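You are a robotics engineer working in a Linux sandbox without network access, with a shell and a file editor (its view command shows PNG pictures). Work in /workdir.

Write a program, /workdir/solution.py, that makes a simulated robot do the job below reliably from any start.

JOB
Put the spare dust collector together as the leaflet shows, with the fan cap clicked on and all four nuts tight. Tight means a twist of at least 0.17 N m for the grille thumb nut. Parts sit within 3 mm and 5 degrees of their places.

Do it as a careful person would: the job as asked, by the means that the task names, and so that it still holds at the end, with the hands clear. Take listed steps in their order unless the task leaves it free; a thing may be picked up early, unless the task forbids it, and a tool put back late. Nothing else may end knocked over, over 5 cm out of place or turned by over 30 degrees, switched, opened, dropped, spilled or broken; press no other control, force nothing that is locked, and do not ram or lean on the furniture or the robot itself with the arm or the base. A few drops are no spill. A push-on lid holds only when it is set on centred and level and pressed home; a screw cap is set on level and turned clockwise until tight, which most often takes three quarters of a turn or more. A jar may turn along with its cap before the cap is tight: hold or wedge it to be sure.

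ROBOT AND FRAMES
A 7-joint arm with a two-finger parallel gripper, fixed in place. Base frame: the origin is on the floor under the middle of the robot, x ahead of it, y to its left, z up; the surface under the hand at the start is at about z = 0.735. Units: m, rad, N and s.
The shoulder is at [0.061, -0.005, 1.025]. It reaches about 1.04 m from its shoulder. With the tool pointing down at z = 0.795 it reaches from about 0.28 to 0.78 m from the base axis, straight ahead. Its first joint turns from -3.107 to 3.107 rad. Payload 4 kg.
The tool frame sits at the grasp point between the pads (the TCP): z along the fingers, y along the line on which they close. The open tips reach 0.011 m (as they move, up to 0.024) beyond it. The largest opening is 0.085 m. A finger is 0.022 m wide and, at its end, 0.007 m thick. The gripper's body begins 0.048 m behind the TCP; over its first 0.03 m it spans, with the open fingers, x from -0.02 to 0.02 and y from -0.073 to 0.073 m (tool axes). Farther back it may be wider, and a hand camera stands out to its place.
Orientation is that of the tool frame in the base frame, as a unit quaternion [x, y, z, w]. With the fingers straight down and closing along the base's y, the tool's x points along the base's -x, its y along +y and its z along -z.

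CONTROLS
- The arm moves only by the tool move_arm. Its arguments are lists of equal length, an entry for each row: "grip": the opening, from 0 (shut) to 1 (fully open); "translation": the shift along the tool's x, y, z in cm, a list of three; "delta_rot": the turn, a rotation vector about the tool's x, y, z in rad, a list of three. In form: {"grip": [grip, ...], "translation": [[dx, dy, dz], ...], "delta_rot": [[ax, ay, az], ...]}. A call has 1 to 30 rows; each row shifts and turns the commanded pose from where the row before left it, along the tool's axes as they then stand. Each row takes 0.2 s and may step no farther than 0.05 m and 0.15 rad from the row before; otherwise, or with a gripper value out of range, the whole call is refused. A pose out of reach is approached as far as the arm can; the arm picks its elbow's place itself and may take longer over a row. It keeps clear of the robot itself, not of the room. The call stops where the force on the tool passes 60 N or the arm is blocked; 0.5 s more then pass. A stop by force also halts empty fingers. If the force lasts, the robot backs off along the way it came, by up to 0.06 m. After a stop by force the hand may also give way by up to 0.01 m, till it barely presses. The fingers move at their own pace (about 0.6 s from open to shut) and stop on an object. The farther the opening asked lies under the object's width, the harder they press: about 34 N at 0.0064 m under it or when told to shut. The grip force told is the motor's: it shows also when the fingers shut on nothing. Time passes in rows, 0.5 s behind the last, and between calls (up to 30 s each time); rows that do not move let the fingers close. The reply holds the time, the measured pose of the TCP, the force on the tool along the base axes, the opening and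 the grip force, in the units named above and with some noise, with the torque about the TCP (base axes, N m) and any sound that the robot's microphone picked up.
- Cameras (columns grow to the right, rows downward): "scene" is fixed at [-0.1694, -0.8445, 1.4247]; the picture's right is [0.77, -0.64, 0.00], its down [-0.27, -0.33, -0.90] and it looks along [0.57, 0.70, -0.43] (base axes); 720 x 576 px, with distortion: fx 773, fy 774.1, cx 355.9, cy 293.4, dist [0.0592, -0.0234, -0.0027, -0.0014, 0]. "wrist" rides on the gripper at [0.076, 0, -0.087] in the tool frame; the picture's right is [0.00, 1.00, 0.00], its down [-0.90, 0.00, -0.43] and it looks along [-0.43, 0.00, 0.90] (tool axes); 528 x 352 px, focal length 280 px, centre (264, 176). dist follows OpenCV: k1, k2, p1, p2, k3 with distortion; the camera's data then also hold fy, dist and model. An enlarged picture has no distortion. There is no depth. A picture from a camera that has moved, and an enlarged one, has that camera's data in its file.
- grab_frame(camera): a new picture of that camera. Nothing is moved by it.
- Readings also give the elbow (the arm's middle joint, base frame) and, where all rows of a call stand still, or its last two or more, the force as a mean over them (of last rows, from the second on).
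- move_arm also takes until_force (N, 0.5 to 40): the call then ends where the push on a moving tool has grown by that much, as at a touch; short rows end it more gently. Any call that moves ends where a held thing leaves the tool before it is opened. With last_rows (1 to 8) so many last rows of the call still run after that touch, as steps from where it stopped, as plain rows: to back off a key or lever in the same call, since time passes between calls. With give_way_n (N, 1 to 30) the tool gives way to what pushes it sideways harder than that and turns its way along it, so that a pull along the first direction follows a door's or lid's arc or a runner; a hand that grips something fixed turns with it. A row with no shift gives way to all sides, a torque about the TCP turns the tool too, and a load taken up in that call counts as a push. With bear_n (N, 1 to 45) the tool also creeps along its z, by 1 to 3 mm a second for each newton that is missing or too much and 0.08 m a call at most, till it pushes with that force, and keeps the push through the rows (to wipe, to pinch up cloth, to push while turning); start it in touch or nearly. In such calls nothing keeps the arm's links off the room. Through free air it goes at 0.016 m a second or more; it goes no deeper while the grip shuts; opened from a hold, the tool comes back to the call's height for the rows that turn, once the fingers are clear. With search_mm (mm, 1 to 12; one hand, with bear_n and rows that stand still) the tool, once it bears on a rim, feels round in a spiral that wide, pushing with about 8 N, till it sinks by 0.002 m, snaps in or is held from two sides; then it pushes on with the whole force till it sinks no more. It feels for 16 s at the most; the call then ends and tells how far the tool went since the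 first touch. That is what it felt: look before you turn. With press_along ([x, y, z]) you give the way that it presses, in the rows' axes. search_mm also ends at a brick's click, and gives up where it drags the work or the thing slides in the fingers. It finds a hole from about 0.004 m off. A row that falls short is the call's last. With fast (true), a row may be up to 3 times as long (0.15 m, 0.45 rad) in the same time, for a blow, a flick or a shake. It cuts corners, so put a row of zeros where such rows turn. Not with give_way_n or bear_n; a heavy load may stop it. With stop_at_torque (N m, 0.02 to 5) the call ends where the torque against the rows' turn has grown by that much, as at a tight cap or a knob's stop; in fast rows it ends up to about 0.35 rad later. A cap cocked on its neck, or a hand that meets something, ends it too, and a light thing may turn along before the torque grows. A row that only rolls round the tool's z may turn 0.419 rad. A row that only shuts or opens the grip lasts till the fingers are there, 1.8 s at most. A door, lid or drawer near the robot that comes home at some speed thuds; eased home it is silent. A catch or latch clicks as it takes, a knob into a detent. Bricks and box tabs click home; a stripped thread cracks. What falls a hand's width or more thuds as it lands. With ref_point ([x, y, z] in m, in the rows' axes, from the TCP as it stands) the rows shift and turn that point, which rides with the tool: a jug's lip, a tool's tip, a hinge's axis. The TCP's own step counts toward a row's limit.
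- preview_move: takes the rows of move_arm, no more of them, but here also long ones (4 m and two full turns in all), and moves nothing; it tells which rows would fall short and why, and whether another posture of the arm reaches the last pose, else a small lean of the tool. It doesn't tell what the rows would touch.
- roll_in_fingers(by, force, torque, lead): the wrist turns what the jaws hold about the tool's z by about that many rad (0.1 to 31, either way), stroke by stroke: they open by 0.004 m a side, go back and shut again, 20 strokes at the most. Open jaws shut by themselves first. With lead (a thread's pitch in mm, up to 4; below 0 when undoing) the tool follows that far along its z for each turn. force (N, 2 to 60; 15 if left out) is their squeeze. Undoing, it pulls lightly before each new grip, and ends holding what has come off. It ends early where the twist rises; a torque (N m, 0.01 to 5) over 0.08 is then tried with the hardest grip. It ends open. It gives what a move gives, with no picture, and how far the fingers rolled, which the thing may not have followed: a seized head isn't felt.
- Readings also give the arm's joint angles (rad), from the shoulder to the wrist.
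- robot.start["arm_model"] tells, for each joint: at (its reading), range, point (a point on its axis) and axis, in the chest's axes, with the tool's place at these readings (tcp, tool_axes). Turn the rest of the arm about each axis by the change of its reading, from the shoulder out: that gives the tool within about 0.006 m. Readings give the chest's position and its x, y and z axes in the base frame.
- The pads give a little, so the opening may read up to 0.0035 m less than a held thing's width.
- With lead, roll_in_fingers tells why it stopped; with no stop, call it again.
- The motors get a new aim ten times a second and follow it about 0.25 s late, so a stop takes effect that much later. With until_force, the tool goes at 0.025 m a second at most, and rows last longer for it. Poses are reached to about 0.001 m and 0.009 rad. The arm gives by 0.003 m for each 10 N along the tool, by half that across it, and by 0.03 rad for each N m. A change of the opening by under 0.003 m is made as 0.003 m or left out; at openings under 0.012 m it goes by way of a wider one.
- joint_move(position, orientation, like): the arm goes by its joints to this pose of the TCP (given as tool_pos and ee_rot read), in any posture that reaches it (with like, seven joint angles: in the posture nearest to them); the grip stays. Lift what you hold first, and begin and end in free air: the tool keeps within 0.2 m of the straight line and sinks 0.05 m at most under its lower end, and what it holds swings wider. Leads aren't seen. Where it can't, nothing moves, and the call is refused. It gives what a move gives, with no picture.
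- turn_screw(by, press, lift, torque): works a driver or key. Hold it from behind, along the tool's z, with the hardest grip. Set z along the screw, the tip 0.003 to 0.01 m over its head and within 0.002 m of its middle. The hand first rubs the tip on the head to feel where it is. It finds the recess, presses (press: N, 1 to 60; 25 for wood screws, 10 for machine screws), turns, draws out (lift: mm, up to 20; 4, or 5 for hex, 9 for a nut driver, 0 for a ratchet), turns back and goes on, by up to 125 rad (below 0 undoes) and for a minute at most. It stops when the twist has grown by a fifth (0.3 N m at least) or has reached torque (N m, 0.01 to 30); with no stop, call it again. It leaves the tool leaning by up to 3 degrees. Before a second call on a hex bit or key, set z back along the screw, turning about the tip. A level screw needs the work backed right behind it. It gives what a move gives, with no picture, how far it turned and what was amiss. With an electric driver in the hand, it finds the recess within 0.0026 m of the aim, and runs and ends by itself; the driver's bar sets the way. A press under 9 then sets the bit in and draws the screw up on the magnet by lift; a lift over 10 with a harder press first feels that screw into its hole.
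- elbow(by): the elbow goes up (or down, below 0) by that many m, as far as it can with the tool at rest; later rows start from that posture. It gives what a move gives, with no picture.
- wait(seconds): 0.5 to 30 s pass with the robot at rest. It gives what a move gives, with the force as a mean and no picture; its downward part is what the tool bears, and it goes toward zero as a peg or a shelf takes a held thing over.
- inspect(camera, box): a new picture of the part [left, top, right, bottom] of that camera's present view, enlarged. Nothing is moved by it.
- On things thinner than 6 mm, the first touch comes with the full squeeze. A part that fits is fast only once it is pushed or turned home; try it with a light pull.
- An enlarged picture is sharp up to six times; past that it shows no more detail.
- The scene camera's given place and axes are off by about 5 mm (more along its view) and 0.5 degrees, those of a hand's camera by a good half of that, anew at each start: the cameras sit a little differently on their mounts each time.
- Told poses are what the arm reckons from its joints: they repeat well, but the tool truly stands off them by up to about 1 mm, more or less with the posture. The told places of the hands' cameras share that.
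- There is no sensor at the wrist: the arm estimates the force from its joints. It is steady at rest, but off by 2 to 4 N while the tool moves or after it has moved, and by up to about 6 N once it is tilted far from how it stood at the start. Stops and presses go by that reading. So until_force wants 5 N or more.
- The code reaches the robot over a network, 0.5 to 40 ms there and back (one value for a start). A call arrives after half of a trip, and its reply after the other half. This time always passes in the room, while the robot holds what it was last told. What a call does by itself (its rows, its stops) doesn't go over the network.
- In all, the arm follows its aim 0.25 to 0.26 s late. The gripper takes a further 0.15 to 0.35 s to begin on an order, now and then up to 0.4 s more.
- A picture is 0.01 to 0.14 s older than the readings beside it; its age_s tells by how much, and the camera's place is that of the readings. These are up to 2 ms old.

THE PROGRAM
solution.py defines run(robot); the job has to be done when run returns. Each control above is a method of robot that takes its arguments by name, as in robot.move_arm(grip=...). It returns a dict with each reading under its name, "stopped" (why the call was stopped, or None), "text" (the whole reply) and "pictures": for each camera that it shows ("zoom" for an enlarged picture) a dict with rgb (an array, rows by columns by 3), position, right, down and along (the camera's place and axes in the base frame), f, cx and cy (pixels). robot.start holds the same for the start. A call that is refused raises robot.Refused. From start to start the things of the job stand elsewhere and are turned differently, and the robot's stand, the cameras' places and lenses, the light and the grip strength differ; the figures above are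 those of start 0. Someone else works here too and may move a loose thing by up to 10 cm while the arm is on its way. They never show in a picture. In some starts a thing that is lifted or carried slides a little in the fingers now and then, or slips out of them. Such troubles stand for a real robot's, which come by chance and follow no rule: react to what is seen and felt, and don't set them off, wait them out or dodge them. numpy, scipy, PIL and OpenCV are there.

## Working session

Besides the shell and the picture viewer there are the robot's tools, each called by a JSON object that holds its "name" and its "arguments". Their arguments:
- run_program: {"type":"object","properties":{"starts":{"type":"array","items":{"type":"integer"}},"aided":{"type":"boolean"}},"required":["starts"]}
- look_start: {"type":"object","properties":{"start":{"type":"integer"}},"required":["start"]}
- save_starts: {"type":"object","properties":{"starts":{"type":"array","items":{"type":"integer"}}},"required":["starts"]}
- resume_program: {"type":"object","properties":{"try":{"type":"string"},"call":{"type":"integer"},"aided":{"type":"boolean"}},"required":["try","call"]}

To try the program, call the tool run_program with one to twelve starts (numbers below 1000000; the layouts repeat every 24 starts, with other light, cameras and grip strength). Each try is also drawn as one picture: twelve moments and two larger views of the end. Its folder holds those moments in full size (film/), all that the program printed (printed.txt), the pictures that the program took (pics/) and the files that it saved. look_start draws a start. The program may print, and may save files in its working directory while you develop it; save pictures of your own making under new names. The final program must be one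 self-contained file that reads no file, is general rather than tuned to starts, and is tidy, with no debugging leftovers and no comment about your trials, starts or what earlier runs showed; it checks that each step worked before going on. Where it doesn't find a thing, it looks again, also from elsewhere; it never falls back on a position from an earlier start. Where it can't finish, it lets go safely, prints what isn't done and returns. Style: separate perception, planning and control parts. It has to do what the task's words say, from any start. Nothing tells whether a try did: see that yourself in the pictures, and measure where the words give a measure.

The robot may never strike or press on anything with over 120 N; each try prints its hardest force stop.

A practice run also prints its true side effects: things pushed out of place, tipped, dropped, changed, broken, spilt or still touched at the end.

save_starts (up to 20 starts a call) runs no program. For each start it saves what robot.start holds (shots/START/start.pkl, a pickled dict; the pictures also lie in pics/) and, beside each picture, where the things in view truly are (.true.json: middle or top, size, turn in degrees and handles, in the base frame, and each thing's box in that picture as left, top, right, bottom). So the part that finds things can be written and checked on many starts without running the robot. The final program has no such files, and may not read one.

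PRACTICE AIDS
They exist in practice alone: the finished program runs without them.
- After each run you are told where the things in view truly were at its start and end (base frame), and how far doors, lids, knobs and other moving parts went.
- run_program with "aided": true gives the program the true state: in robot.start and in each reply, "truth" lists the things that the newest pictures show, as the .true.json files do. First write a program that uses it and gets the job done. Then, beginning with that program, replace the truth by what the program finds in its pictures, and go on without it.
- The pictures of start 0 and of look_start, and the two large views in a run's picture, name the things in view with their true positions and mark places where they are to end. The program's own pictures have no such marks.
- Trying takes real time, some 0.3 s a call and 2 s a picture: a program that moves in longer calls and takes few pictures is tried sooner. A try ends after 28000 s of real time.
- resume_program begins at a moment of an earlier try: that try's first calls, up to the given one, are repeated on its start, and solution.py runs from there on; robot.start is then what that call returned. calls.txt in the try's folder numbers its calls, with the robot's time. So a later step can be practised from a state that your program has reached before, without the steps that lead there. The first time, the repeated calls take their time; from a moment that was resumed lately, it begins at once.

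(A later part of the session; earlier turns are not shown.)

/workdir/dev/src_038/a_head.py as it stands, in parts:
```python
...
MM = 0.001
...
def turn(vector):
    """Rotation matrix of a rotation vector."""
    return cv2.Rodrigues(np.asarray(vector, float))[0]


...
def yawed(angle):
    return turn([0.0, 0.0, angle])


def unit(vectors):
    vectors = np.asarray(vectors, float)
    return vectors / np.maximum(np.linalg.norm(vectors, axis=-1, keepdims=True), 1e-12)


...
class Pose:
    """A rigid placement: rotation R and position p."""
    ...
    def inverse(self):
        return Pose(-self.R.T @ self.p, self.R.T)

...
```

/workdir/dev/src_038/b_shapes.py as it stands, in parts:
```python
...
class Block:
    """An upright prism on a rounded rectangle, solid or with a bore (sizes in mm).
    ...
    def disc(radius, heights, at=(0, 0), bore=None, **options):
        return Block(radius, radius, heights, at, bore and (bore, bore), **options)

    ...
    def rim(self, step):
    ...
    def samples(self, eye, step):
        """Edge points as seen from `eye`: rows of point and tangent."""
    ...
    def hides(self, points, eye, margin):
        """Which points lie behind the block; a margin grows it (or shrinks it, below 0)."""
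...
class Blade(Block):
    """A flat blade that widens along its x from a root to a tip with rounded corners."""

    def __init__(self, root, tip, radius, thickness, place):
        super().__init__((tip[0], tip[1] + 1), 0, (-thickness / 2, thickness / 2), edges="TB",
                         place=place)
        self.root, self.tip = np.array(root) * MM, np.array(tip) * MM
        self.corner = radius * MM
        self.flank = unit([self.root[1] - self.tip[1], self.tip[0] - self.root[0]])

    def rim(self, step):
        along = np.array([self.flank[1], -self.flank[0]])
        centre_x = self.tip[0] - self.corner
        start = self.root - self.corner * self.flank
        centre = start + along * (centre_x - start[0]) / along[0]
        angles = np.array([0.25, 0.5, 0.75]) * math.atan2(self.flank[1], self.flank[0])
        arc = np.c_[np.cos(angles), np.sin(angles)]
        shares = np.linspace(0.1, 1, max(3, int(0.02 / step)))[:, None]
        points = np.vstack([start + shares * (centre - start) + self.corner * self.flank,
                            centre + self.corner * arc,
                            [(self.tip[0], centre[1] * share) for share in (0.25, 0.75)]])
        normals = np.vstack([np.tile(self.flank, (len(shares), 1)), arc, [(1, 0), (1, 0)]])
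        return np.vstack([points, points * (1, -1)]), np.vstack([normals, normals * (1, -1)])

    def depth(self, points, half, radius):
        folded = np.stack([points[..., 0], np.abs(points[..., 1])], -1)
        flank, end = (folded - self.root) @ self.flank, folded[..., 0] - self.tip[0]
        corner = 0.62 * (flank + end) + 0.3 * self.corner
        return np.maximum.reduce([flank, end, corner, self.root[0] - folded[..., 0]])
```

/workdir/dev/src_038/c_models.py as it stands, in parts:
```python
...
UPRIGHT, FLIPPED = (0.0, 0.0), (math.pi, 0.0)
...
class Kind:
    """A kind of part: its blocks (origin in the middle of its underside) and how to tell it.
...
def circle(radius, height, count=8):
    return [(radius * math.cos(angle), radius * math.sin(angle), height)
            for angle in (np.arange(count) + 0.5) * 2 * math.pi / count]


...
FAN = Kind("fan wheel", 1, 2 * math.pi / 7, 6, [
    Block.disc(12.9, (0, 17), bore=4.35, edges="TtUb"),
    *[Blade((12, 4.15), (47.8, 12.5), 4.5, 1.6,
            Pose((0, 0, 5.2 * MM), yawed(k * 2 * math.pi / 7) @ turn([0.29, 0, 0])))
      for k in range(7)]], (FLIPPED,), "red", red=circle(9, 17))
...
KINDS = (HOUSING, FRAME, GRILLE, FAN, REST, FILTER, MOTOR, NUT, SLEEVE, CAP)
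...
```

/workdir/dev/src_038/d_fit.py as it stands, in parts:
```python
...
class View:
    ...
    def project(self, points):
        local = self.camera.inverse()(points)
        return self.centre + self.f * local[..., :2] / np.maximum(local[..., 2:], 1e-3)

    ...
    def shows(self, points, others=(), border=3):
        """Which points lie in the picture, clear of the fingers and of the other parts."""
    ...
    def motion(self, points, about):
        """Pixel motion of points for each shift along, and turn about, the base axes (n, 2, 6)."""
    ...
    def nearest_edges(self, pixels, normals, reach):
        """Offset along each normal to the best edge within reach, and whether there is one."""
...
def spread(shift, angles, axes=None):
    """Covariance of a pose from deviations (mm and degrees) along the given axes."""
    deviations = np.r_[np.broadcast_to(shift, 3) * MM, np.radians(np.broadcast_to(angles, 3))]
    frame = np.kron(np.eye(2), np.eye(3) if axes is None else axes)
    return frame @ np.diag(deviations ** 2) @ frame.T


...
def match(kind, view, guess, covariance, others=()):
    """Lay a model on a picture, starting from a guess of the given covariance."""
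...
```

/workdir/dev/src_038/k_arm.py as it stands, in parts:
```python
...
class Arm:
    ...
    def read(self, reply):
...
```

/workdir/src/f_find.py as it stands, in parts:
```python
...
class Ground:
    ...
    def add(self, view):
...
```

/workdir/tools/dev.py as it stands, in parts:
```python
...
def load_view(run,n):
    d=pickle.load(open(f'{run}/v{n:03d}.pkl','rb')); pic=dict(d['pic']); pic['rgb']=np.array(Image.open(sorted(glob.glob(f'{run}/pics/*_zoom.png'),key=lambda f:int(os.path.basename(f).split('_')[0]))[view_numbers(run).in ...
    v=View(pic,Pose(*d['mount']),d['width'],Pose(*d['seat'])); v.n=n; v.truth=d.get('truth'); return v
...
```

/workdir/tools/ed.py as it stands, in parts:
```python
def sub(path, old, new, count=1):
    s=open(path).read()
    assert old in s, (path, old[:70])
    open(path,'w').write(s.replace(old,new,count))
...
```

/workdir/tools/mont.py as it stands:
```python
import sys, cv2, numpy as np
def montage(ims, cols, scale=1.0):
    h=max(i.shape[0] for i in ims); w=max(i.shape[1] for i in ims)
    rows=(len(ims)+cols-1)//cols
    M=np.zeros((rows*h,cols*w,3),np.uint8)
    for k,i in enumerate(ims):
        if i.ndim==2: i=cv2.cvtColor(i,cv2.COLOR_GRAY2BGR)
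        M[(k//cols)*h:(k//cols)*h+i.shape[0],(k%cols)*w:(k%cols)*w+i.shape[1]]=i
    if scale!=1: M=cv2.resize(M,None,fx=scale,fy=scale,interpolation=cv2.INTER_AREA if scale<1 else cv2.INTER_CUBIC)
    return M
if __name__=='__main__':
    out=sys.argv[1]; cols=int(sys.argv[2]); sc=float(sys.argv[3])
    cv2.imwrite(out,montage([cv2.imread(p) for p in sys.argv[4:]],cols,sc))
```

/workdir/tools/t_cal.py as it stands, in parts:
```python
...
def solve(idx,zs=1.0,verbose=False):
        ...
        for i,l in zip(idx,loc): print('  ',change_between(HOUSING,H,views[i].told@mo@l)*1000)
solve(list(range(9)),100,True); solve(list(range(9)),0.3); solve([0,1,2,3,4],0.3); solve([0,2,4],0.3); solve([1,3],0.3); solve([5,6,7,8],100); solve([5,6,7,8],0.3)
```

```bash
cd /workdir && cat src/k_arm.py; cat tools/dev.py; cat tools/t_margin.py; ls runs | tail -30; df -h . | tail -1
```

```text
# =============================================================================
# Control
# =============================================================================

class Setback(Exception):
    """A step went wrong in a way that trying it anew may mend."""


class Arm:
    """Moves the tool along poses of the base frame and keeps the latest readings."""

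    def __init__(self, robot, scene):
        self.robot, self.scene = robot, scene
        self.reach = Reach(robot.start)
        self.lens = robot.start["pictures"]["wrist"]
        self.seat, self.mount, self.pictures = CAMERA, Pose(), 0
        self.opening, self.snapped = OPENING, False
        self.read(robot.start)
        self.aim = self.pose

    def call(self, name, **arguments):
        try:
            return getattr(self.robot, name)(**arguments)
        except self.robot.Refused as refusal:
            raise Setback(f"the robot refused a call ({refusal})") from refusal

    def read(self, reply):
        self.text = reply["text"]
        self.pose = Pose(reply["tool_pos"], Rotation.from_quat(reply["ee_rot"]).as_matrix())
        self.joints, self.elbow = np.array(reply["joint angles"]), np.array(reply["elbow"])
        self.width, self.squeeze = reply["width"], reply["finger_force"]
        self.force = np.array(reply.get("mean force", reply["wrist_force"]))
        self.stopped = reply.get("stopped") or ("out of reach" if "out of reach" in self.text else "")
        self.snapped |= any(line.startswith("heard") and ("snap" in line or "click" in line)
                            for line in self.text.splitlines())

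    def rows(self, poses, free=True, **options):
        """One call that runs through the poses. Returns whether it ran to its end."""
        shifts, turns, last = [], [], self.aim
        for pose in poses:
            shifts.append((last.R.T @ (pose.p - last.p) * 100).tolist())
            turns.append(turn_of(last.R.T @ pose.R).tolist())
            last = pose
        grip = float(np.clip(self.opening / OPENING, 0, 1))
        self.read(self.call("move_arm", grip=[grip] * len(poses), translation=shifts,
                            delta_rot=turns, **options))
        if self.stopped or "bear_n" in options:
            self.aim = self.pose
        elif options or not free or last is self.aim:
            self.aim = last
        else:
            # Rows add to a commanded pose that is never told: keep the record of it from drifting.
            self.aim = last.toward(self.pose, 0.25 if norm(self.pose.p - last.p) < 1.5 * MM else 0.85)
        return not self.stopped

    def follow(self, corners, step=30 * MM, swing=0.13, **options):
        """Go through the poses in rows of at most that step and swing."""
        poses, last = [], self.aim
        for corner in corners:
            count = max(1, math.ceil(norm(corner.p - last.p) / step - 1e-6),
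                        math.ceil(norm(turn_of(last.R.T @ corner.R)) / swing - 1e-6))
            poses += [last.toward(corner, (k + 1) / count) for k in range(count)]
            last = corner
        return all(self.rows(poses[k:k + 30], **options) for k in range(0, len(poses), 30))

    def travel(self, tool, height=TRAVEL_HEIGHT + 30 * MM, load=None):
        """Go to a pose by way of a height for the TCP."""
        for _ in range(2):
            if min(self.joints[1], self.joints[5]) < 0 and load is None:
                self.unwind()
            if self.follow(route(self.scene, self.reach, self.aim, tool, height, load), 48 * MM, 0.148):
                return self.raise_elbow()
            if self.stopped != "out of reach":
                break
            self.unwind()
        raise Setback("the arm was stopped on its way")

    def raise_elbow(self):
        """Bring the elbow, which strays as the tool turns, back up where it is clear of the room."""
        angle, height = self.reach.swivel(self.pose, self.elbow)
        if angle > 0.55:
            self.order("elbow", by=float(np.clip(height, 0.02, 0.3)))

    def unwind(self):
        """Rise well over the table and take the plain posture, elbow up, that the plans count on."""
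        if self.pose.p[2] < TABLE + 0.24:
            self.follow([self.reach.drawn_in(self.aim.raised(rise))
                         for rise in np.linspace(0, TABLE + 0.24 - self.aim.p[2], 5)[1:]])
        for side, radius in itertools.product((0.0, 0.3, -0.3), (0.5, 0.6)):
            point = self.reach.point(self.reach.bearing(self.pose.p) + side, radius, TABLE + 0.32)
            tool = self.reach.upright(point, math.copysign(1.5, self.joints[6]))
            with contextlib.suppress(Setback):
                return self.order("joint_move", position=tool.p.tolist(),
                                  orientation=Rotation.from_matrix(tool.R).as_quat().tolist(),
                                  like=self.reach.joints(tool).tolist())
            self.raise_elbow()
        raise Setback("the arm finds no way to its working posture")

    def rest(self, rows=2, **options):
        return self.rows([self.aim] * rows, **options)

    def set_opening(self, opening):
        self.opening = min(max(opening, 0.0), OPENING)
        self.rest(1)

    def order(self, name, **arguments):
        """One of the robot's own routines, after which the tool is held where it stands."""
        self.read(self.call(name, **arguments))
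        self.aim = self.pose

    def picture(self, points=None, margin=0.0):
        """An enlarged picture that holds the points, or the widest one clear of the fingers."""
        size = np.array(self.lens["rgb"].shape[1::-1])
        middle, width = size * (0.5, 0.32), 0.636 * size[0]
        if points is not None:
            local = (self.pose @ self.seat @ self.mount).inverse()(points)
            scale = self.lens["f"] / np.maximum(local[:, 2:], 0.02)
            pixels = (self.lens["cx"], self.lens["cy"]) + scale * local[:, :2]
            low = np.clip((pixels - margin * scale).min(0), 0, size)
            high = np.clip((pixels + margin * scale).max(0), 0, size)
            middle, width = (low + high) / 2, max(((high - low) / size).max(), 1 / 6) * size[0]
        extent = size * min(6 * math.ceil(width / 6), size[0]) // size[0]
        corner = np.clip(middle - extent / 2, 0, size - extent).astype(int)
        box = np.r_[corner, corner + extent].tolist()
        picture = self.call("inspect", camera="wrist", box=box)["pictures"]["zoom"]
        self.pictures += 1
        self.seat = self.seat.toward(self.pose.inverse() @ camera_pose(picture), 1 / (self.pictures + 2))
        return View(picture, self.mount, self.width, self.seat)
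import sys,pickle,json,os,glob,time
sys.path.insert(0,'/workdir/tools')
from mont import montage
for f in sorted(glob.glob('/workdir/src/[a-y]_*.py')): exec(compile(open(f).read(),f,'exec'))
np.set_printoptions(suppress=True,linewidth=200,precision=2)
TK={'dust collector housing':HOUSING,'fan motor':MOTOR,'fan wheel':FAN,'fan cap':CAP,'wrist rest':REST,'pleated filter':FILTER,'grille thumb nut':NUT,'spacer sleeve':SLEEVE,'filter frame':FRAME,'slotted grille':GRILLE}
def tpose(t): return Pose.flat(t['centre'][0],t['centre'][1],t['foot_top_z'][0] if t['tilt']<1 else t['centre'][2]-0.009,np.radians(t['yaw']))
def draw(view,items,scale=2,others=()):
    im=cv2.resize(view.image[...,::-1].astype(np.uint8),None,fx=scale,fy=scale,interpolation=cv2.INTER_CUBIC)
    for kind,pose in items:
        P,px,n,sh=model_edges(kind,pose,view,others)
        if len(P)==0: continue
        off,f=view.nearest_edges(px,n,2.0)
        for p,g,o in zip(px,f,off): cv2.circle(im,tuple(np.round((p+0.5)*scale*8-4).astype(int)),9,(0,200,0) if g and abs(o)<1.2 else (0,0,255),-1,cv2.LINE_AA,3)
    return im
from PIL import Image
def load_view(run,n):
    d=pickle.load(open(f'{run}/v{n:03d}.pkl','rb')); pic=dict(d['pic']); pic['rgb']=np.array(Image.open(sorted(glob.glob(f'{run}/pics/*_zoom.png'),key=lambda f:int(os.path.basename(f).split('_')[0]))[view_numbers(run).index(n)]).convert('RGB'))
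    v=View(pic,Pose(*d['mount']),d['width'],Pose(*d['seat'])); v.n=n; v.truth=d.get('truth'); return v
def view_numbers(run): return sorted(int(os.path.basename(f)[1:-4]) for f in glob.glob(f'{run}/v*.pkl'))
import glob,re,collections,numpy as np,sys
S=collections.defaultdict(list)
for f in sorted(glob.glob('runs/0[34]*/log.txt')):
    run=f.split('/')[1]
    if run[:3] not in('030','031','033','037','038') and run[:3]<'042': continue
    L=[l for l in open(f) if 'elbow' not in l]
    M=[re.search(r'match v(\d+) (.*): sup ([\d.]+) share ([\d.]+)',l) for l in L]
    for i,l in enumerate(L):
        m=re.search(r' take (.*) from tilt (\d+)',l)
        if m and int(m[2])<15 and M[i-1] and M[i-2]:
            S[m[1],'1approach .6'].append((float(M[i-2][3]),run)); S[m[1],'2between .45'].append((float(M[i-1][3]),run))
            for k in (1,2,3):
                if M[i+k:] and M[i+k] and M[i+k][2]==m[1] and not any('SETBACK' in x for x in L[i:i+7]): S[m[1],'3held .45'].append((float(M[i+k][3]),run))
        if ' let_go' in l and M[i+1:] and M[i+1] and not 'SETBACK' in ''.join(L[i:i+6]): S[M[i+1][2],'4seated .5'].append((float(M[i+1][3]),run))
        if ' lower' in l and M[i-1]: S[M[i-1][2],'5base .55'].append((float(M[i-1][3]),run))
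for k in sorted(S):
    v=sorted(S[k]); print(f'{k[0]:14s}{k[1]:14s} n{len(v):4d} med {v[len(v)//2][0]:.2f} low',' '.join(f'{a:.2f}({r[9:]})' for a,r in v[:5]))
038_start391
038_start393
038_start394
039_start344
039_start346
039_start348
039_start349
039_start350
039_start351
039_start352
039_start354
040_start349
041_start344
041_start346
041_start349
041_start350
041_start351
041_start352
042_start396
042_start397
042_start398
042_start399
042_start400
042_start401
042_start402
042_start403
042_start404
042_start405
042_start406
042_start407
/dev/vda        252G  4.3G   77G   6% /
```

View /workdir/view/fan.png

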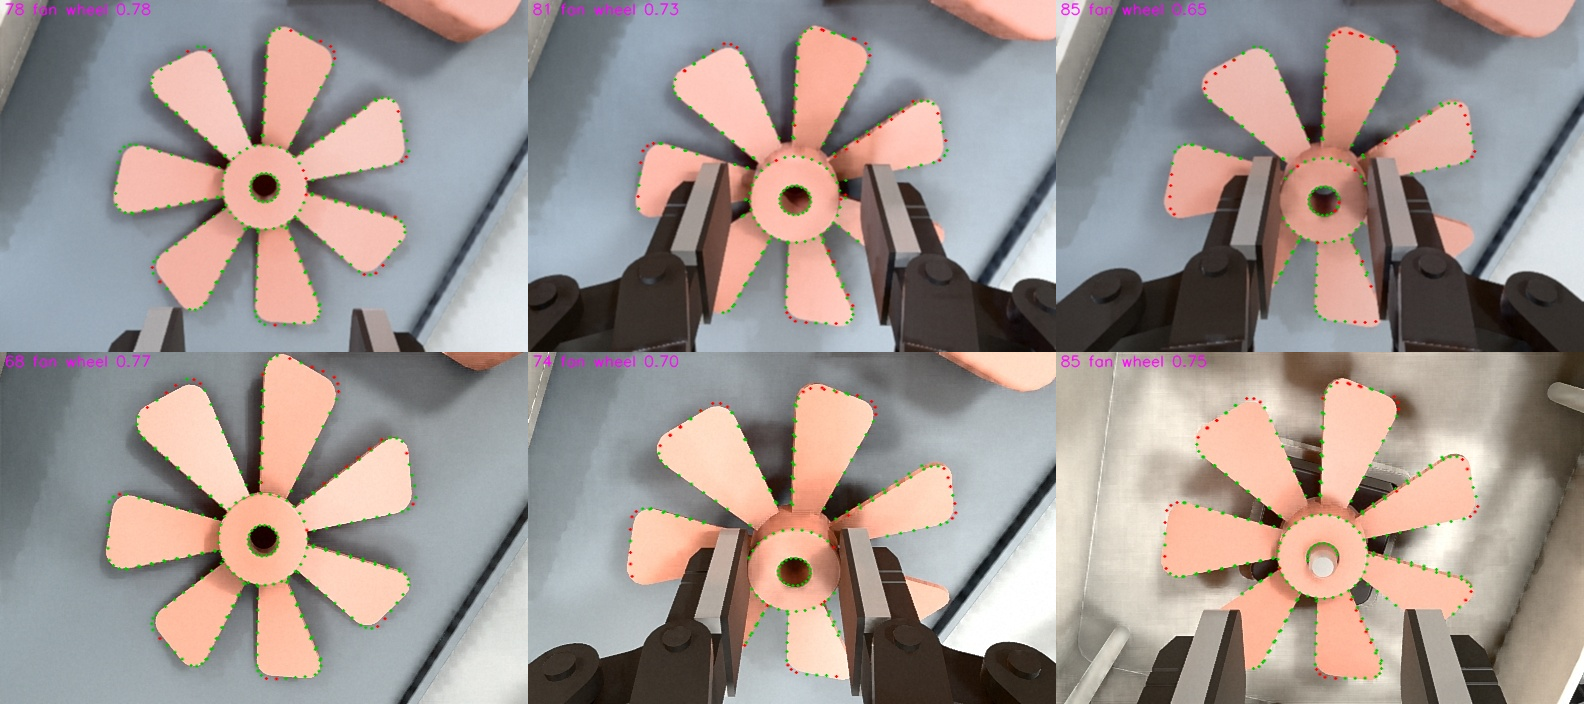

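```bash
cd /workdir && cat tools/fitdims.py | head -60; grep -h "fan wheel" runs/042_start396/log.txt | head -20; ls runs/042_start396/*wheel*
```

```text
import sys,pickle,json,os
sys.path.insert(0,'/workdir/tools')
from mont import montage
exec(open('/workdir/src/a_head.py').read()); exec(open('/workdir/src/b_shapes.py').read())
np.set_printoptions(suppress=True,linewidth=200,precision=3)
Q=[(1,1),(-1,1),(-1,-1),(1,-1)]
def housing(d): return [Block(d['h'],d['r'],(d['foot'],d['top']),bore=(d['hi'],d['ri']),edges='TtBS'),Block(d['hi']+1,d['ri'],(d['foot'],d['floor']),edges=''),
   Block(d['hi']+1,d['ri'],(d['floor'],d['floor']+.01),bore=(d['hi'],d['ri']),edges='t'),
   Block(d['so'],d['sr'],(d['floor'],d['st']),bore=(d['si'],d['sri']),edges='TtB')]+[Block.disc(d['rs'],(d['floor'],d['tip']),(a*d['p'],b*d['p']),edges='TS',fillet=1.2) for a,b in Q]
def motor(d): return [Block(d['h'],d['r'],(0,d['top']),fillet=0.8),Block.disc(d['rd'],(d['top'],d['dt']),edges='T'),Block.disc(d['rs'],(d['dt'],d['tip']),fillet=1.2,edges='TS')]
def fan(d): return [Block.disc(d['r'],(0,d['top']),bore=d['b'],edges='Tt')]+[Blade((12,d['w0']),(d['L'],d['w1']),d['cr'],d['th'],Pose((0,0,d['bz']*MM),yawed(k*2*math.pi/7)@turn([d['pitch']/100,0,0]))) for k in range(7)]
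def cap(d): return [Block.disc(d['r'],(0,d['top']),fillet=d['f'])]
def rest(d): return [Block((d['hx'],d['hy']),d['r'],(0,d['top']),fillet=d['f'])]
def filt(d): return [Block((d['hx'],d['hy']),d['r'],(0,d['top']),bore=((d['ix'],d['iy']),0.5)),Block((d['ix'],d['iy']),0.5,(0,d['top']-2),edges='')]
def nut(d): return [Block.disc(d['r'],(0,d['top']),bore=d['b'],lobes=(12,d['l']))]
def sleeve(d): return [Block.disc(d['r'],(0,d['top']),bore=d['b'])]
def frame(d):
    B=[Block(d['h'],d['r'],(0,d['top']),bore=(d['hi'],d['ri'])),Block(d['hi']+1,d['ri'],(0,d['floor']),edges=''),Block(d['hi']+1,d['ri'],(d['floor'],d['floor']+.01),bore=(d['hi'],d['ri']),edges='t')]
    B+=[Block.disc(d['rb'],(d['floor'],d['bt']),(a*d['p'],b*d['p']),bore=d['b'],edges='TtS') for a,b in Q]
    B+=[Block((d['px'],d['py']),d['pr'],(d['floor'],d['pt']),(a*d['pc'],0),bore=((d['pix'],d['piy']),1),edges='Tt') for a in (-1,1)]
    B+=[Block((d['fx'],d['fy']),1,(d['floor'],d['ft']),edges='T')]
    B+=[Block((d['wx']+1,d['wy']+1),1,(d['floor'],d['floor']+.01),(a*d['pc'],b*d['wp']),bore=((d['wx'],d['wy']),0.5),edges='t') for a in (-1,1) for b in (-1,0,1)]
    return B
def grille(d):
    B=[Block(d['h'],d['r'],(0,d['top']),edges='T')]
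    B+=[Block.disc(d['b']+1,(0,d['top']),(a*d['p'],b*d['p']),bore=d['b'],edges='t') for a,b in Q]
    B+=[Block.disc(d['rk'],(d['top'],d['kt']),edges='TBS',fillet=1)]
    B+=[Block.disc(d['rp'],(d['top'],d['pt']),(a*d['px'],d['py']),edges='TBS',fillet=1) for a in (-1,1)]
    B+=[Block((d['sx']+1,d['sy']+1),1,(0,d['top']),(a*d['sc'],d['s0']+k*d['sp']),bore=((d['sx'],d['sy']),d['sy']*0.95),edges='t') for a in (-1,1) for k in range(10)]
    return B
M={'dust collector housing':(housing,dict(foot=3,h=80,r=12,top=54,hi=76.5,ri=9,floor=4,so=24.5,sr=5,st=10,si=21,sri=3,rs=3,tip=99,p=63)),
 'fan motor':(motor,dict(h=20,r=4,top=20,rd=13,dt=20.5,rs=3.5,tip=43)),
 'fan wheel':(fan,dict(r=12,top=17,b=4)),'fan cap':(cap,dict(r=9.5,top=10,f=1)),
 'wrist rest':(rest,dict(hx=42,hy=15,r=9,top=24,f=3)),'pleated filter':(filt,dict(hx=20,hy=48,r=2,top=17,ix=18,iy=46)),
 'grille thumb nut':(nut,dict(r=12.5,top=14,b=3.4,l=1.2)),'spacer sleeve':(sleeve,dict(r=8,top=50,b=3.8)),
 'filter frame':(frame,dict(h=80,r=12,top=23,hi=76.5,ri=9,floor=4,rb=8,bt=23,p=63,b=4,px=23.5,py=51.5,pr=3,pt=9,pc=34,pix=21,piy=49,fx=2,fy=22,ft=21,wx=17,wy=13.5,wp=31)),
 'slotted grille':(grille,dict(h=80,r=12,top=3,b=4,p=63,rk=6,kt=18,rp=3,pt=15,px=22,py=62,sx=18,sy=2,sc=34,s0=-44,sp=10))}
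if os.path.exists('/workdir/tools/dims.json'):
    for k,v in json.load(open('/workdir/tools/dims.json')).items(): M[k][1].update(v)
def cam(v,cal,dv=np.zeros(6)):
    z=v['pic']; C=Pose(z['position'],Rotation.from_matrix(np.array([z['right'],z['down'],z['along']]).T).as_matrix())
    return (C@Pose(cal[:3]*MM,turn(cal[3:]*MM)))@Pose(dv[:3]*MM,turn(dv[3:]*MM))
def proj(v,C,P):
    z=v['pic']; q=C.inverse()(P); return np.c_[z['cx']+z['f']*q[:,0]/q[:,2],z['cy']+z['f']*q[:,1]/q[:,2]]+OFF
OFF=-0.5; ZS=1
def pts(blocks,eye,step): return np.vstack([b.samples(eye,step) for b in blocks])
def vis(blocks,S,eye):
    h=np.zeros(len(S),bool); P=S[:,:3]+unit(eye-S[:,:3])*0.3*MM
    for b in blocks: h|=b.hides(P,eye,-0.12*MM)
    return ~h
def search(v,uv,n,L):
    im=v.setdefault('im',cv2.GaussianBlur(np.sqrt(v['pic']['rgb'].astype(np.float32))*16,(0,0),0.6))
    s=np.arange(-L-1,L+1.01,0.5); t=n[:,::-1]*[-1,1]; pr=0
    for k in (-1.5,0,1.5):
        X=uv[:,None]+s[None,:,None]*n[:,None]+k*t[:,None]
        pr=pr+cv2.remap(im,X[...,0].astype(np.float32),X[...,1].astype(np.float32),cv2.INTER_LINEAR,borderMode=cv2.BORDER_REPLICATE)/3
    g=np.linalg.norm(pr[:,2:]-pr[:,:-2],axis=2); s=s[1:-1]
    pk=(g[:,1:-1]>=g[:,2:])&(g[:,1:-1]>g[:,:-2]); sc=np.where(pk,np.minimum(g[:,1:-1],40)*np.exp(-0.5*(s[1:-1]/(0.6*L))**2),0)
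    i=sc.argmax(1)+1; r=np.arange(len(uv)); a,b,c=g[r,i-1],g[r,i],g[r,i+1]
    return s[i]+0.25*(a-c)/np.minimum(a-2*b+c,-1e-6), (sc.max(1)>0)&(b>6)
#73 t134 r288   match v73 fan wheel: sup 0.74 share 0.98 d [0.08 0.05 1.47] [-0.62  0.52 -0.14] surprise 0.7 [633.3 424.1 6.0 y30.8 t0.1]
#76 t138 r291   match v76 fan wheel: sup 0.73 share 0.82 d [ 0.53 -0.3  -0.73] [-0.11 -0.25 -0.03] surprise 3.4 [633.9 423.8 5.2 y30.8 t0.3]
#78 t140 r294 take fan wheel from tilt 0 pitch 2 skew 0 at [0. 0.] cost 0.05 w 25.9 ff 18.8 in-hand offset [-0.19  0.34 -0.71] [-0.2  -0.11  0.  ] q [ 0.71  1.27  0.27  0.52 -0.24  1.35 -1.09]
#80 t141 r296   match v80 fan wheel: sup 0.73 share 0.71 d [-1.34  0.57 -1.96] [-0.1   0.5   0.07] surprise 4.5 [632.4 424.5 23.4 y30.8 t0.3]
#82 t144 r301   match v82 fan wheel: sup 0.66 share 0.72 d [0.45 0.04 0.62] [ 0.35 -0.41 -0.13] surprise 1.6 [620.5 218.9 112.8 y71.0 t0.8]
#91 t153 r312   match v91 fan wheel: sup 0.72 share 0.91 d [ 0.26  0.39 -1.1 ] [-0.02  0.12  0.14] surprise 0.8 [620.7 218.4 30.0 y71.6 t0.1]
#91 t153 r312 install DONE fan wheel [620.8 218.4 30.5 y20.1 t0.1] 
runs/042_start396/m073_wheel.jpg
runs/042_start396/m073_wheel.pkl
runs/042_start396/m076_wheel.jpg
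runs/042_start396/m076_wheel.pkl
runs/042_start396/m080_wheel.jpg
runs/042_start396/m080_wheel.pkl
runs/042_start396/m082_wheel.jpg
runs/042_start396/m082_wheel.pkl
runs/042_start396/m091_wheel.jpg
runs/042_start396/m091_wheel.pkl
```

```bash
cd /workdir && cat > tools/t_fanfit.py <<'EOF'
exec(open('tools/dev.py').read())
KN={k.name:k for k in KINDS}
data=[]
for run in sorted(glob.glob('runs/042_start*')):
    for f in sorted(glob.glob(run+'/m*_wheel.pkl'))[:5]:
        n=int(os.path.basename(f)[1:4]); d=pickle.load(open(f,'rb'))
        v=load_view(run,n); v.distances=v.distances.astype(np.float16)
        data.append([v,Pose(*d['found']),[(KN[k],Pose(p,R)) for k,p,R in d['others']]])
print(len(data))
names='r top b w0 L w1 cr th z pitch yaw off'.split()
def fan(x):
    r,top,b,w0,L,w1,cr,th,z,pitch,yaw,off=x
    return Kind("fan wheel",1,2*math.pi/7,6,[Block.disc(r,(0,top),bore=b,edges="TtUb"),
      *[Blade((12,w0),(L,w1),cr,th,Pose(R=yawed(k*2*math.pi/7))@Pose((0,off*MM,z*MM),yawed(yaw/50)@turn([pitch/20,0,0]))) for k in range(7)]],(FLIPPED,),"red",red=circle(9,17))
x=np.array([12.9,17,4.35,4.15,47.8,12.5,4.5,1.6,5.2,float(sys.argv[1])*20,0,0])
free=[0,2,3,4,5,6,7,8,9,11]
for it in range(12):
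    K=fan(x); H=np.zeros((len(free),)*2); g=np.zeros(len(free)); sups=[]
    Ks=[fan(x+0.01*np.eye(len(x))[j]) for j in free]
    for d in data:
        v,pose,others=d
        v.distances=v.distances
        m=match(K,v,pose,spread(0.4,0.4) ,others); d[1]=pose=m.pose; sups.append(m.support)
        eye=pose.inverse()(v.camera.p)
        rows=np.vstack([b.samples(eye,K.step) for b in K.blocks])
        vis=~K.hides(rows[:,:3]+0.3*MM*unit(eye-rows[:,:3]),eye,-0.12*MM); vis&=v.shows(pose(rows[:,:3]),others)
        P=pose(rows[vis,:3]); px=v.project(P); t=v.project(P+1e-4*rows[vis,3:]@pose.R.T)-px; n=unit(t[:,::-1]*(-1,1))
        reach=6 if it<6 else 3
        off,fo=v.nearest_edges(px,n,reach)
        cols=[]
        for k2 in Ks:
            r2=np.vstack([b.samples(eye,K.step) for b in k2.blocks])
            cols.append(((v.project(pose(r2[vis,:3]))-px)*n).sum(1)/0.01 if len(r2)==len(rows) else np.zeros(len(px)))
        A=np.array(cols).T; B=np.einsum("ni,nij->nj",n,v.motion(P,pose(K.middle)))
        w=fo/(1+(off/(0.5*reach))**2)
        BB=np.linalg.inv(B.T@(B*w[:,None])+np.linalg.inv(spread(3,3))); AB=A.T@(B*w[:,None])
        H+=A.T@(A*w[:,None])-AB@BB@AB.T; g+=A.T@(w*off)-AB@BB@(B.T@(w*off))
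    print(it,'sup %.3f min %.3f'%(np.mean(sups),min(sups)),dict(zip(names,np.round(x,2).tolist())),flush=True)
    x[free]+=np.linalg.solve(H+5*np.eye(len(free)),g)
EOF
export OMP_NUM_THREADS=1 OPENBLAS_NUM_THREADS=1; (timeout 550 python3 tools/t_fanfit.py 0.29 > /tmp/f1.txt 2>&1 &) ; timeout 550 python3 tools/t_fanfit.py -0.29 > /tmp/f2.txt 2>&1; sleep 5; cat /tmp/f1.txt /tmp/f2.txt
```

```text
60
0 sup 0.691 min 0.092 {'r': 12.9, 'top': 17.0, 'b': 4.35, 'w0': 4.15, 'L': 47.8, 'w1': 12.5, 'cr': 4.5, 'th': 1.6, 'z': 5.2, 'pitch': 5.8, 'yaw': 0.0, 'off': 0.0}
1 sup 0.743 min 0.113 {'r': 12.8, 'top': 17.0, 'b': 4.45, 'w0': 4.23, 'L': 47.9, 'w1': 12.54, 'cr': 4.91, 'th': 0.79, 'z': 5.49, 'pitch': 6.29, 'yaw': 0.0, 'off': 0.24}
2 sup 0.734 min 0.108 {'r': 12.76, 'top': 17.0, 'b': 4.46, 'w0': 4.25, 'L': 47.91, 'w1': 12.6, 'cr': 5.12, 'th': 0.61, 'z': 5.53, 'pitch': 6.39, 'yaw': 0.0, 'off': 0.27}
3 sup 0.731 min 0.110 {'r': 12.75, 'top': 17.0, 'b': 4.45, 'w0': 4.25, 'L': 47.87, 'w1': 12.62, 'cr': 5.21, 'th': 0.5, 'z': 5.58, 'pitch': 6.44, 'yaw': 0.0, 'off': 0.28}
4 sup 0.713 min 0.097 {'r': 12.73, 'top': 17.0, 'b': 4.45, 'w0': 4.27, 'L': 47.83, 'w1': 12.62, 'cr': 5.24, 'th': 0.38, 'z': 5.64, 'pitch': 6.47, 'yaw': 0.0, 'off': 0.27}
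5 sup 0.725 min 0.099 {'r': 12.71, 'top': 17.0, 'b': 4.44, 'w0': 4.3, 'L': 47.78, 'w1': 12.64, 'cr': 5.28, 'th': 0.18, 'z': 5.79, 'pitch': 6.59, 'yaw': 0.0, 'off': 0.21}
6 sup 0.729 min 0.096 {'r': 12.71, 'top': 17.0, 'b': 4.44, 'w0': 4.3, 'L': 47.73, 'w1': 12.65, 'cr': 5.31, 'th': 0.04, 'z': 5.94, 'pitch': 6.69, 'yaw': 0.0, 'off': 0.16}
7 sup 0.732 min 0.092 {'r': 12.7, 'top': 17.0, 'b': 4.44, 'w0': 4.27, 'L': 47.71, 'w1': 12.64, 'cr': 5.28, 'th': 0.01, 'z': 6.01, 'pitch': 6.62, 'yaw': 0.0, 'off': 0.1}
8 sup 0.733 min 0.093 {'r': 12.7, 'top': 17.0, 'b': 4.44, 'w0': 4.26, 'L': 47.7, 'w1': 12.62, 'cr': 5.25, 'th': 0.0, 'z': 6.04, 'pitch': 6.59, 'yaw': 0.0, 'off': 0.08}
9 sup 0.734 min 0.092 {'r': 12.69, 'top': 17.0, 'b': 4.44, 'w0': 4.25, 'L': 47.7, 'w1': 12.62, 'cr': 5.24, 'th': 0.0, 'z': 6.05, 'pitch': 6.57, 'yaw': 0.0, 'off': 0.08}
10 sup 0.735 min 0.093 {'r': 12.69, 'top': 17.0, 'b': 4.44, 'w0': 4.25, 'L': 47.69, 'w1': 12.61, 'cr': 5.22, 'th': 0.0, 'z': 6.05, 'pitch': 6.56, 'yaw': 0.0, 'off': 0.08}
11 sup 0.737 min 0.099 {'r': 12.69, 'top': 17.0, 'b': 4.44, 'w0': 4.25, 'L': 47.69, 'w1': 12.61, 'cr': 5.21, 'th': 0.0, 'z': 6.05, 'pitch': 6.55, 'yaw': 0.0, 'off': 0.08}
60
0 sup 0.390 min 0.097 {'r': 12.9, 'top': 17.0, 'b': 4.35, 'w0': 4.15, 'L': 47.8, 'w1': 12.5, 'cr': 4.5, 'th': 1.6, 'z': 5.2, 'pitch': -5.8, 'yaw': 0.0, 'off': 0.0}
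1 sup 0.485 min 0.082 {'r': 12.81, 'top': 17.0, 'b': 4.45, 'w0': 3.9, 'L': 47.95, 'w1': 11.82, 'cr': 4.73, 'th': 1.86, 'z': 4.98, 'pitch': -1.17, 'yaw': 0.0, 'off': 0.08}
2 sup 0.566 min 0.087 {'r': 12.79, 'top': 17.0, 'b': 4.46, 'w0': 4.06, 'L': 47.99, 'w1': 11.92, 'cr': 4.94, 'th': 1.36, 'z': 5.19, 'pitch': 2.76, 'yaw': 0.0, 'off': 0.22}
3 sup 0.670 min 0.083 {'r': 12.77, 'top': 17.0, 'b': 4.46, 'w0': 4.2, 'L': 48.03, 'w1': 12.37, 'cr': 5.29, 'th': 0.11, 'z': 5.44, 'pitch': 5.15, 'yaw': 0.0, 'off': 0.22}
4 sup 0.698 min 0.086 {'r': 12.75, 'top': 17.0, 'b': 4.46, 'w0': 4.28, 'L': 47.98, 'w1': 12.63, 'cr': 5.47, 'th': 0.03, 'z': 5.53, 'pitch': 5.81, 'yaw': 0.0, 'off': 0.19}
5 sup 0.704 min 0.086 {'r': 12.74, 'top': 17.0, 'b': 4.45, 'w0': 4.28, 'L': 47.94, 'w1': 12.68, 'cr': 5.47, 'th': 0.01, 'z': 5.6, 'pitch': 6.05, 'yaw': 0.0, 'off': 0.2}
6 sup 0.713 min 0.087 {'r': 12.74, 'top': 17.0, 'b': 4.45, 'w0': 4.29, 'L': 47.92, 'w1': 12.68, 'cr': 5.45, 'th': 0.0, 'z': 5.68, 'pitch': 6.25, 'yaw': 0.0, 'off': 0.19}
7 sup 0.729 min 0.093 {'r': 12.74, 'top': 17.0, 'b': 4.46, 'w0': 4.27, 'L': 47.9, 'w1': 12.68, 'cr': 5.42, 'th': 0.0, 'z': 5.8, 'pitch': 6.37, 'yaw': 0.0, 'off': 0.13}
8 sup 0.731 min 0.102 {'r': 12.75, 'top': 17.0, 'b': 4.46, 'w0': 4.26, 'L': 47.88, 'w1': 12.68, 'cr': 5.38, 'th': 0.0, 'z': 5.91, 'pitch': 6.51, 'yaw': 0.0, 'off': 0.09}
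9 sup 0.731 min 0.109 {'r': 12.75, 'top': 17.0, 'b': 4.46, 'w0': 4.25, 'L': 47.87, 'w1': 12.69, 'cr': 5.38, 'th': 0.0, 'z': 5.95, 'pitch': 6.56, 'yaw': 0.0, 'off': 0.08}
10 sup 0.731 min 0.099 {'r': 12.75, 'top': 17.0, 'b': 4.46, 'w0': 4.25, 'L': 47.87, 'w1': 12.69, 'cr': 5.38, 'th': -0.0, 'z': 5.97, 'pitch': 6.58, 'yaw': 0.0, 'off': 0.08}
11 sup 0.734 min 0.092 {'r': 12.76, 'top': 17.0, 'b': 4.46, 'w0': 4.25, 'L': 47.87, 'w1': 12.69, 'cr': 5.37, 'th': 0.0, 'z': 5.98, 'pitch': 6.59, 'yaw': 0.0, 'off': 0.08}
```

```bash
cd /workdir && cat > /tmp/bl.py <<'EOF'
exec(open('tools/dev.py').read())
ims=[]
for run in sorted(glob.glob('runs/042_start*'))[:8]:
  acc=[]
  for f in sorted(glob.glob(run+'/m*_wheel.pkl'))[:1]:
    n=int(os.path.basename(f)[1:4]); d=pickle.load(open(f,'rb')); v=load_view(run,n); pose=Pose(*d['found'])
    X,Y=np.meshgrid(np.arange(5,55,0.1),np.arange(18,-18,-0.1))
    for b in FAN.blocks[1:]:
        P=(pose@b.place)(np.stack([X,Y,0*X+0.8],-1)*MM)
        acc.append(cv2.remap(v.image,v.project(P).astype(np.float32),None,cv2.INTER_CUBIC))
  im=np.ascontiguousarray(np.clip(np.mean(acc,0),0,255).astype(np.uint8)[...,::-1])
  for x,y in FAN.blocks[1].rim(FAN.step)[0]/MM: cv2.circle(im,(int((x-5)*10),int((18-y)*10)),2,(0,160,0),-1)
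  ims.append(im)
cv2.imwrite('view/blade.png',np.vstack([np.hstack(ims[:3]),np.hstack(ims[3:6])]))
EOF
python3 /tmp/bl.py
```

```text
(no output)
```

View /workdir/view/blade.png

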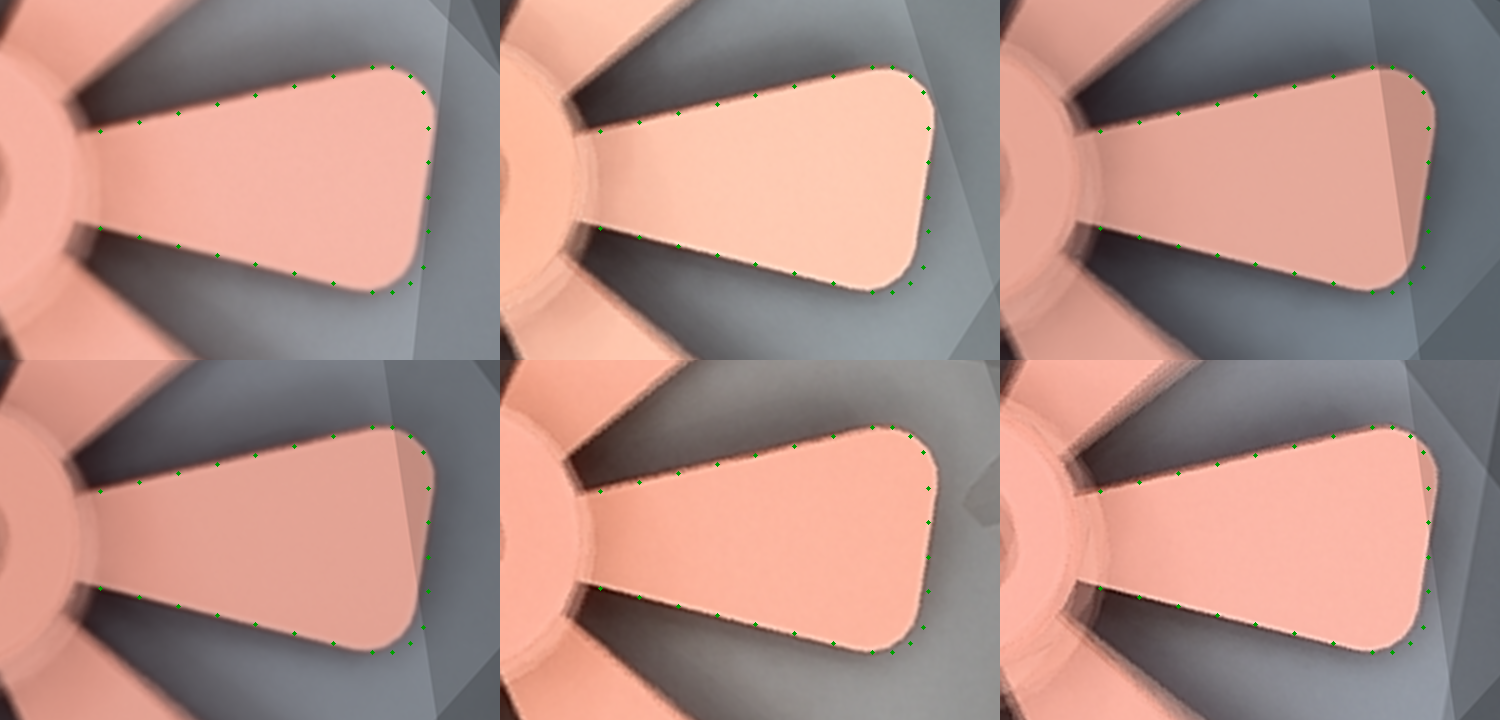

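```bash
cd /workdir && cp -r src dev/src_042 && python3 - <<'EOF'
exec(open('tools/ed.py').read())
p='src/b_shapes.py'
sub(p,'''"""A flat blade that widens along its x from a root to a tip with rounded corners."""

    def __init__(self, root, tip, radius, thickness, place):
        super().__init__((tip[0], tip[1] + 1), 0, (-thickness / 2, thickness / 2), edges="TB",
                         place=place)
        self.root, self.tip = np.array(root) * MM, np.array(tip) * MM
        self.corner = radius * MM
''','''"""A flat blade that widens along its x from a root to a slanted tip with rounded corners."""

    def __init__(self, root, tip, slant, radius, thickness, place):
        super().__init__(np.add(tip, 1), 0, (-thickness / 2, thickness / 2), edges="TB", place=place)
        self.root, self.tip = np.array(root) * MM, np.array(tip) * MM
        self.corner, self.shear = radius * MM, np.array([[1, 0], [slant, 1]])
''')
sub(p,'''        return np.vstack([points, points * (1, -1)]), np.vstack([normals, normals * (1, -1)])
''','''        points, normals = (np.vstack([half, half * (1, -1)]) for half in (points, normals))
        return points @ self.shear, unit(normals @ np.linalg.inv(self.shear).T)
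''')
sub(p,'''        folded = np.stack([points[..., 0], np.abs(points[..., 1])], -1)
''','''        folded = points @ np.linalg.inv(self.shear)
        folded[..., 1] = np.abs(folded[..., 1])
''')
sub('src/c_models.py','Blade((12, 4.15), (47.8, 12.5), 4.5, 1.6,','Blade((12, 4.15), (47.8, 12.5), 0.13, 4.5, 1.6,')
p='tools/t_fanfit.py'
sub(p,'Blade((12,w0),(L,w1),cr,th,','Blade((12,w0),(L,w1),yaw/10,cr,th,')
sub(p,'yawed(yaw/50)@','')
sub(p,'float(sys.argv[1])*20,0,0]','0.29*20,1.3,0]')
sub(p,'free=[0,2,3,4,5,6,7,8,9,11]','free=eval(sys.argv[1])')
sub(p,"print(it,'sup %.3f min %.3f'%(np.mean(sups),min(sups))","print(it,'sup',np.percentile(sups,(5,10,50,90))")
sub(p,"range(12)","range(9)"); sub(p,"it<6","it<3")
EOF
export OMP_NUM_THREADS=1 OPENBLAS_NUM_THREADS=1; (timeout 550 python3 tools/t_fanfit.py '[0,2,3,4,5,6,7,8,9,10,11]' > /tmp/f1.txt 2>&1 &) ; timeout 550 python3 tools/t_fanfit.py '[2,3,4,5,6,8,9,10]' > /tmp/f2.txt 2>&1; sleep 25; cat /tmp/f1.txt /tmp/f2.txt
```

```text
60
0 sup [0.69 0.71 0.78 0.83] {'r': 12.9, 'top': 17.0, 'b': 4.35, 'w0': 4.15, 'L': 47.8, 'w1': 12.5, 'cr': 4.5, 'th': 1.6, 'z': 5.2, 'pitch': 5.8, 'yaw': 1.3, 'off': 0.0}
1 sup [0.78 0.82 0.9  0.95] {'r': 12.79, 'top': 17.0, 'b': 4.45, 'w0': 4.18, 'L': 47.87, 'w1': 12.53, 'cr': 5.18, 'th': 0.76, 'z': 5.54, 'pitch': 5.69, 'yaw': 1.09, 'off': 0.4}
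2 sup [0.8  0.86 0.9  0.96] {'r': 12.77, 'top': 17.0, 'b': 4.47, 'w0': 4.19, 'L': 47.9, 'w1': 12.58, 'cr': 5.34, 'th': 0.54, 'z': 5.58, 'pitch': 5.56, 'yaw': 1.07, 'off': 0.43}
3 sup [0.84 0.85 0.91 0.96] {'r': 12.77, 'top': 17.0, 'b': 4.47, 'w0': 4.21, 'L': 47.92, 'w1': 12.61, 'cr': 5.41, 'th': 0.33, 'z': 5.6, 'pitch': 5.42, 'yaw': 1.07, 'off': 0.42}
4 sup [0.85 0.87 0.92 0.96] {'r': 12.76, 'top': 17.0, 'b': 4.46, 'w0': 4.23, 'L': 47.92, 'w1': 12.61, 'cr': 5.41, 'th': 0.11, 'z': 5.62, 'pitch': 5.32, 'yaw': 1.04, 'off': 0.41}
5 sup [0.84 0.87 0.93 0.97] {'r': 12.75, 'top': 17.0, 'b': 4.46, 'w0': 4.24, 'L': 47.92, 'w1': 12.6, 'cr': 5.41, 'th': 0.02, 'z': 5.63, 'pitch': 5.26, 'yaw': 1.04, 'off': 0.41}
6 sup [0.84 0.86 0.93 0.96] {'r': 12.75, 'top': 17.0, 'b': 4.46, 'w0': 4.24, 'L': 47.91, 'w1': 12.6, 'cr': 5.42, 'th': 0.0, 'z': 5.63, 'pitch': 5.24, 'yaw': 1.04, 'off': 0.41}
7 sup [0.84 0.87 0.93 0.96] {'r': 12.75, 'top': 17.0, 'b': 4.46, 'w0': 4.24, 'L': 47.91, 'w1': 12.6, 'cr': 5.42, 'th': 0.0, 'z': 5.63, 'pitch': 5.24, 'yaw': 1.04, 'off': 0.41}
8 sup [0.84 0.87 0.93 0.96] {'r': 12.75, 'top': 17.0, 'b': 4.46, 'w0': 4.24, 'L': 47.91, 'w1': 12.6, 'cr': 5.42, 'th': 0.0, 'z': 5.63, 'pitch': 5.23, 'yaw': 1.04, 'off': 0.41}
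60
0 sup [0.69 0.71 0.78 0.83] {'r': 12.9, 'top': 17.0, 'b': 4.35, 'w0': 4.15, 'L': 47.8, 'w1': 12.5, 'cr': 4.5, 'th': 1.6, 'z': 5.2, 'pitch': 5.8, 'yaw': 1.3, 'off': 0.0}
1 sup [0.72 0.77 0.85 0.9 ] {'r': 12.9, 'top': 17.0, 'b': 4.49, 'w0': 4.19, 'L': 48.25, 'w1': 12.52, 'cr': 5.09, 'th': 1.6, 'z': 5.24, 'pitch': 5.78, 'yaw': 1.13, 'off': 0.0}
2 sup [0.76 0.8  0.87 0.92] {'r': 12.9, 'top': 17.0, 'b': 4.51, 'w0': 4.18, 'L': 48.32, 'w1': 12.58, 'cr': 5.22, 'th': 1.6, 'z': 5.28, 'pitch': 5.88, 'yaw': 1.09, 'off': 0.0}
3 sup [0.77 0.8  0.87 0.93] {'r': 12.9, 'top': 17.0, 'b': 4.52, 'w0': 4.18, 'L': 48.34, 'w1': 12.6, 'cr': 5.25, 'th': 1.6, 'z': 5.3, 'pitch': 5.94, 'yaw': 1.07, 'off': 0.0}
4 sup [0.78 0.8  0.87 0.93] {'r': 12.9, 'top': 17.0, 'b': 4.51, 'w0': 4.16, 'L': 48.34, 'w1': 12.63, 'cr': 5.28, 'th': 1.6, 'z': 5.33, 'pitch': 6.07, 'yaw': 1.05, 'off': 0.0}
5 sup [0.78 0.8  0.87 0.92] {'r': 12.9, 'top': 17.0, 'b': 4.51, 'w0': 4.15, 'L': 48.34, 'w1': 12.64, 'cr': 5.3, 'th': 1.6, 'z': 5.34, 'pitch': 6.11, 'yaw': 1.04, 'off': 0.0}
6 sup [0.78 0.8  0.87 0.92] {'r': 12.9, 'top': 17.0, 'b': 4.51, 'w0': 4.15, 'L': 48.34, 'w1': 12.64, 'cr': 5.3, 'th': 1.6, 'z': 5.34, 'pitch': 6.12, 'yaw': 1.04, 'off': 0.0}
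7 sup [0.78 0.79 0.87 0.92] {'r': 12.9, 'top': 17.0, 'b': 4.51, 'w0': 4.15, 'L': 48.34, 'w1': 12.64, 'cr': 5.3, 'th': 1.6, 'z': 5.35, 'pitch': 6.12, 'yaw': 1.04, 'off': 0.0}
8 sup [0.78 0.79 0.87 0.92] {'r': 12.9, 'top': 17.0, 'b': 4.51, 'w0': 4.15, 'L': 48.34, 'w1': 12.65, 'cr': 5.3, 'th': 1.6, 'z': 5.35, 'pitch': 6.12, 'yaw': 1.04, 'off': 0.0}
```

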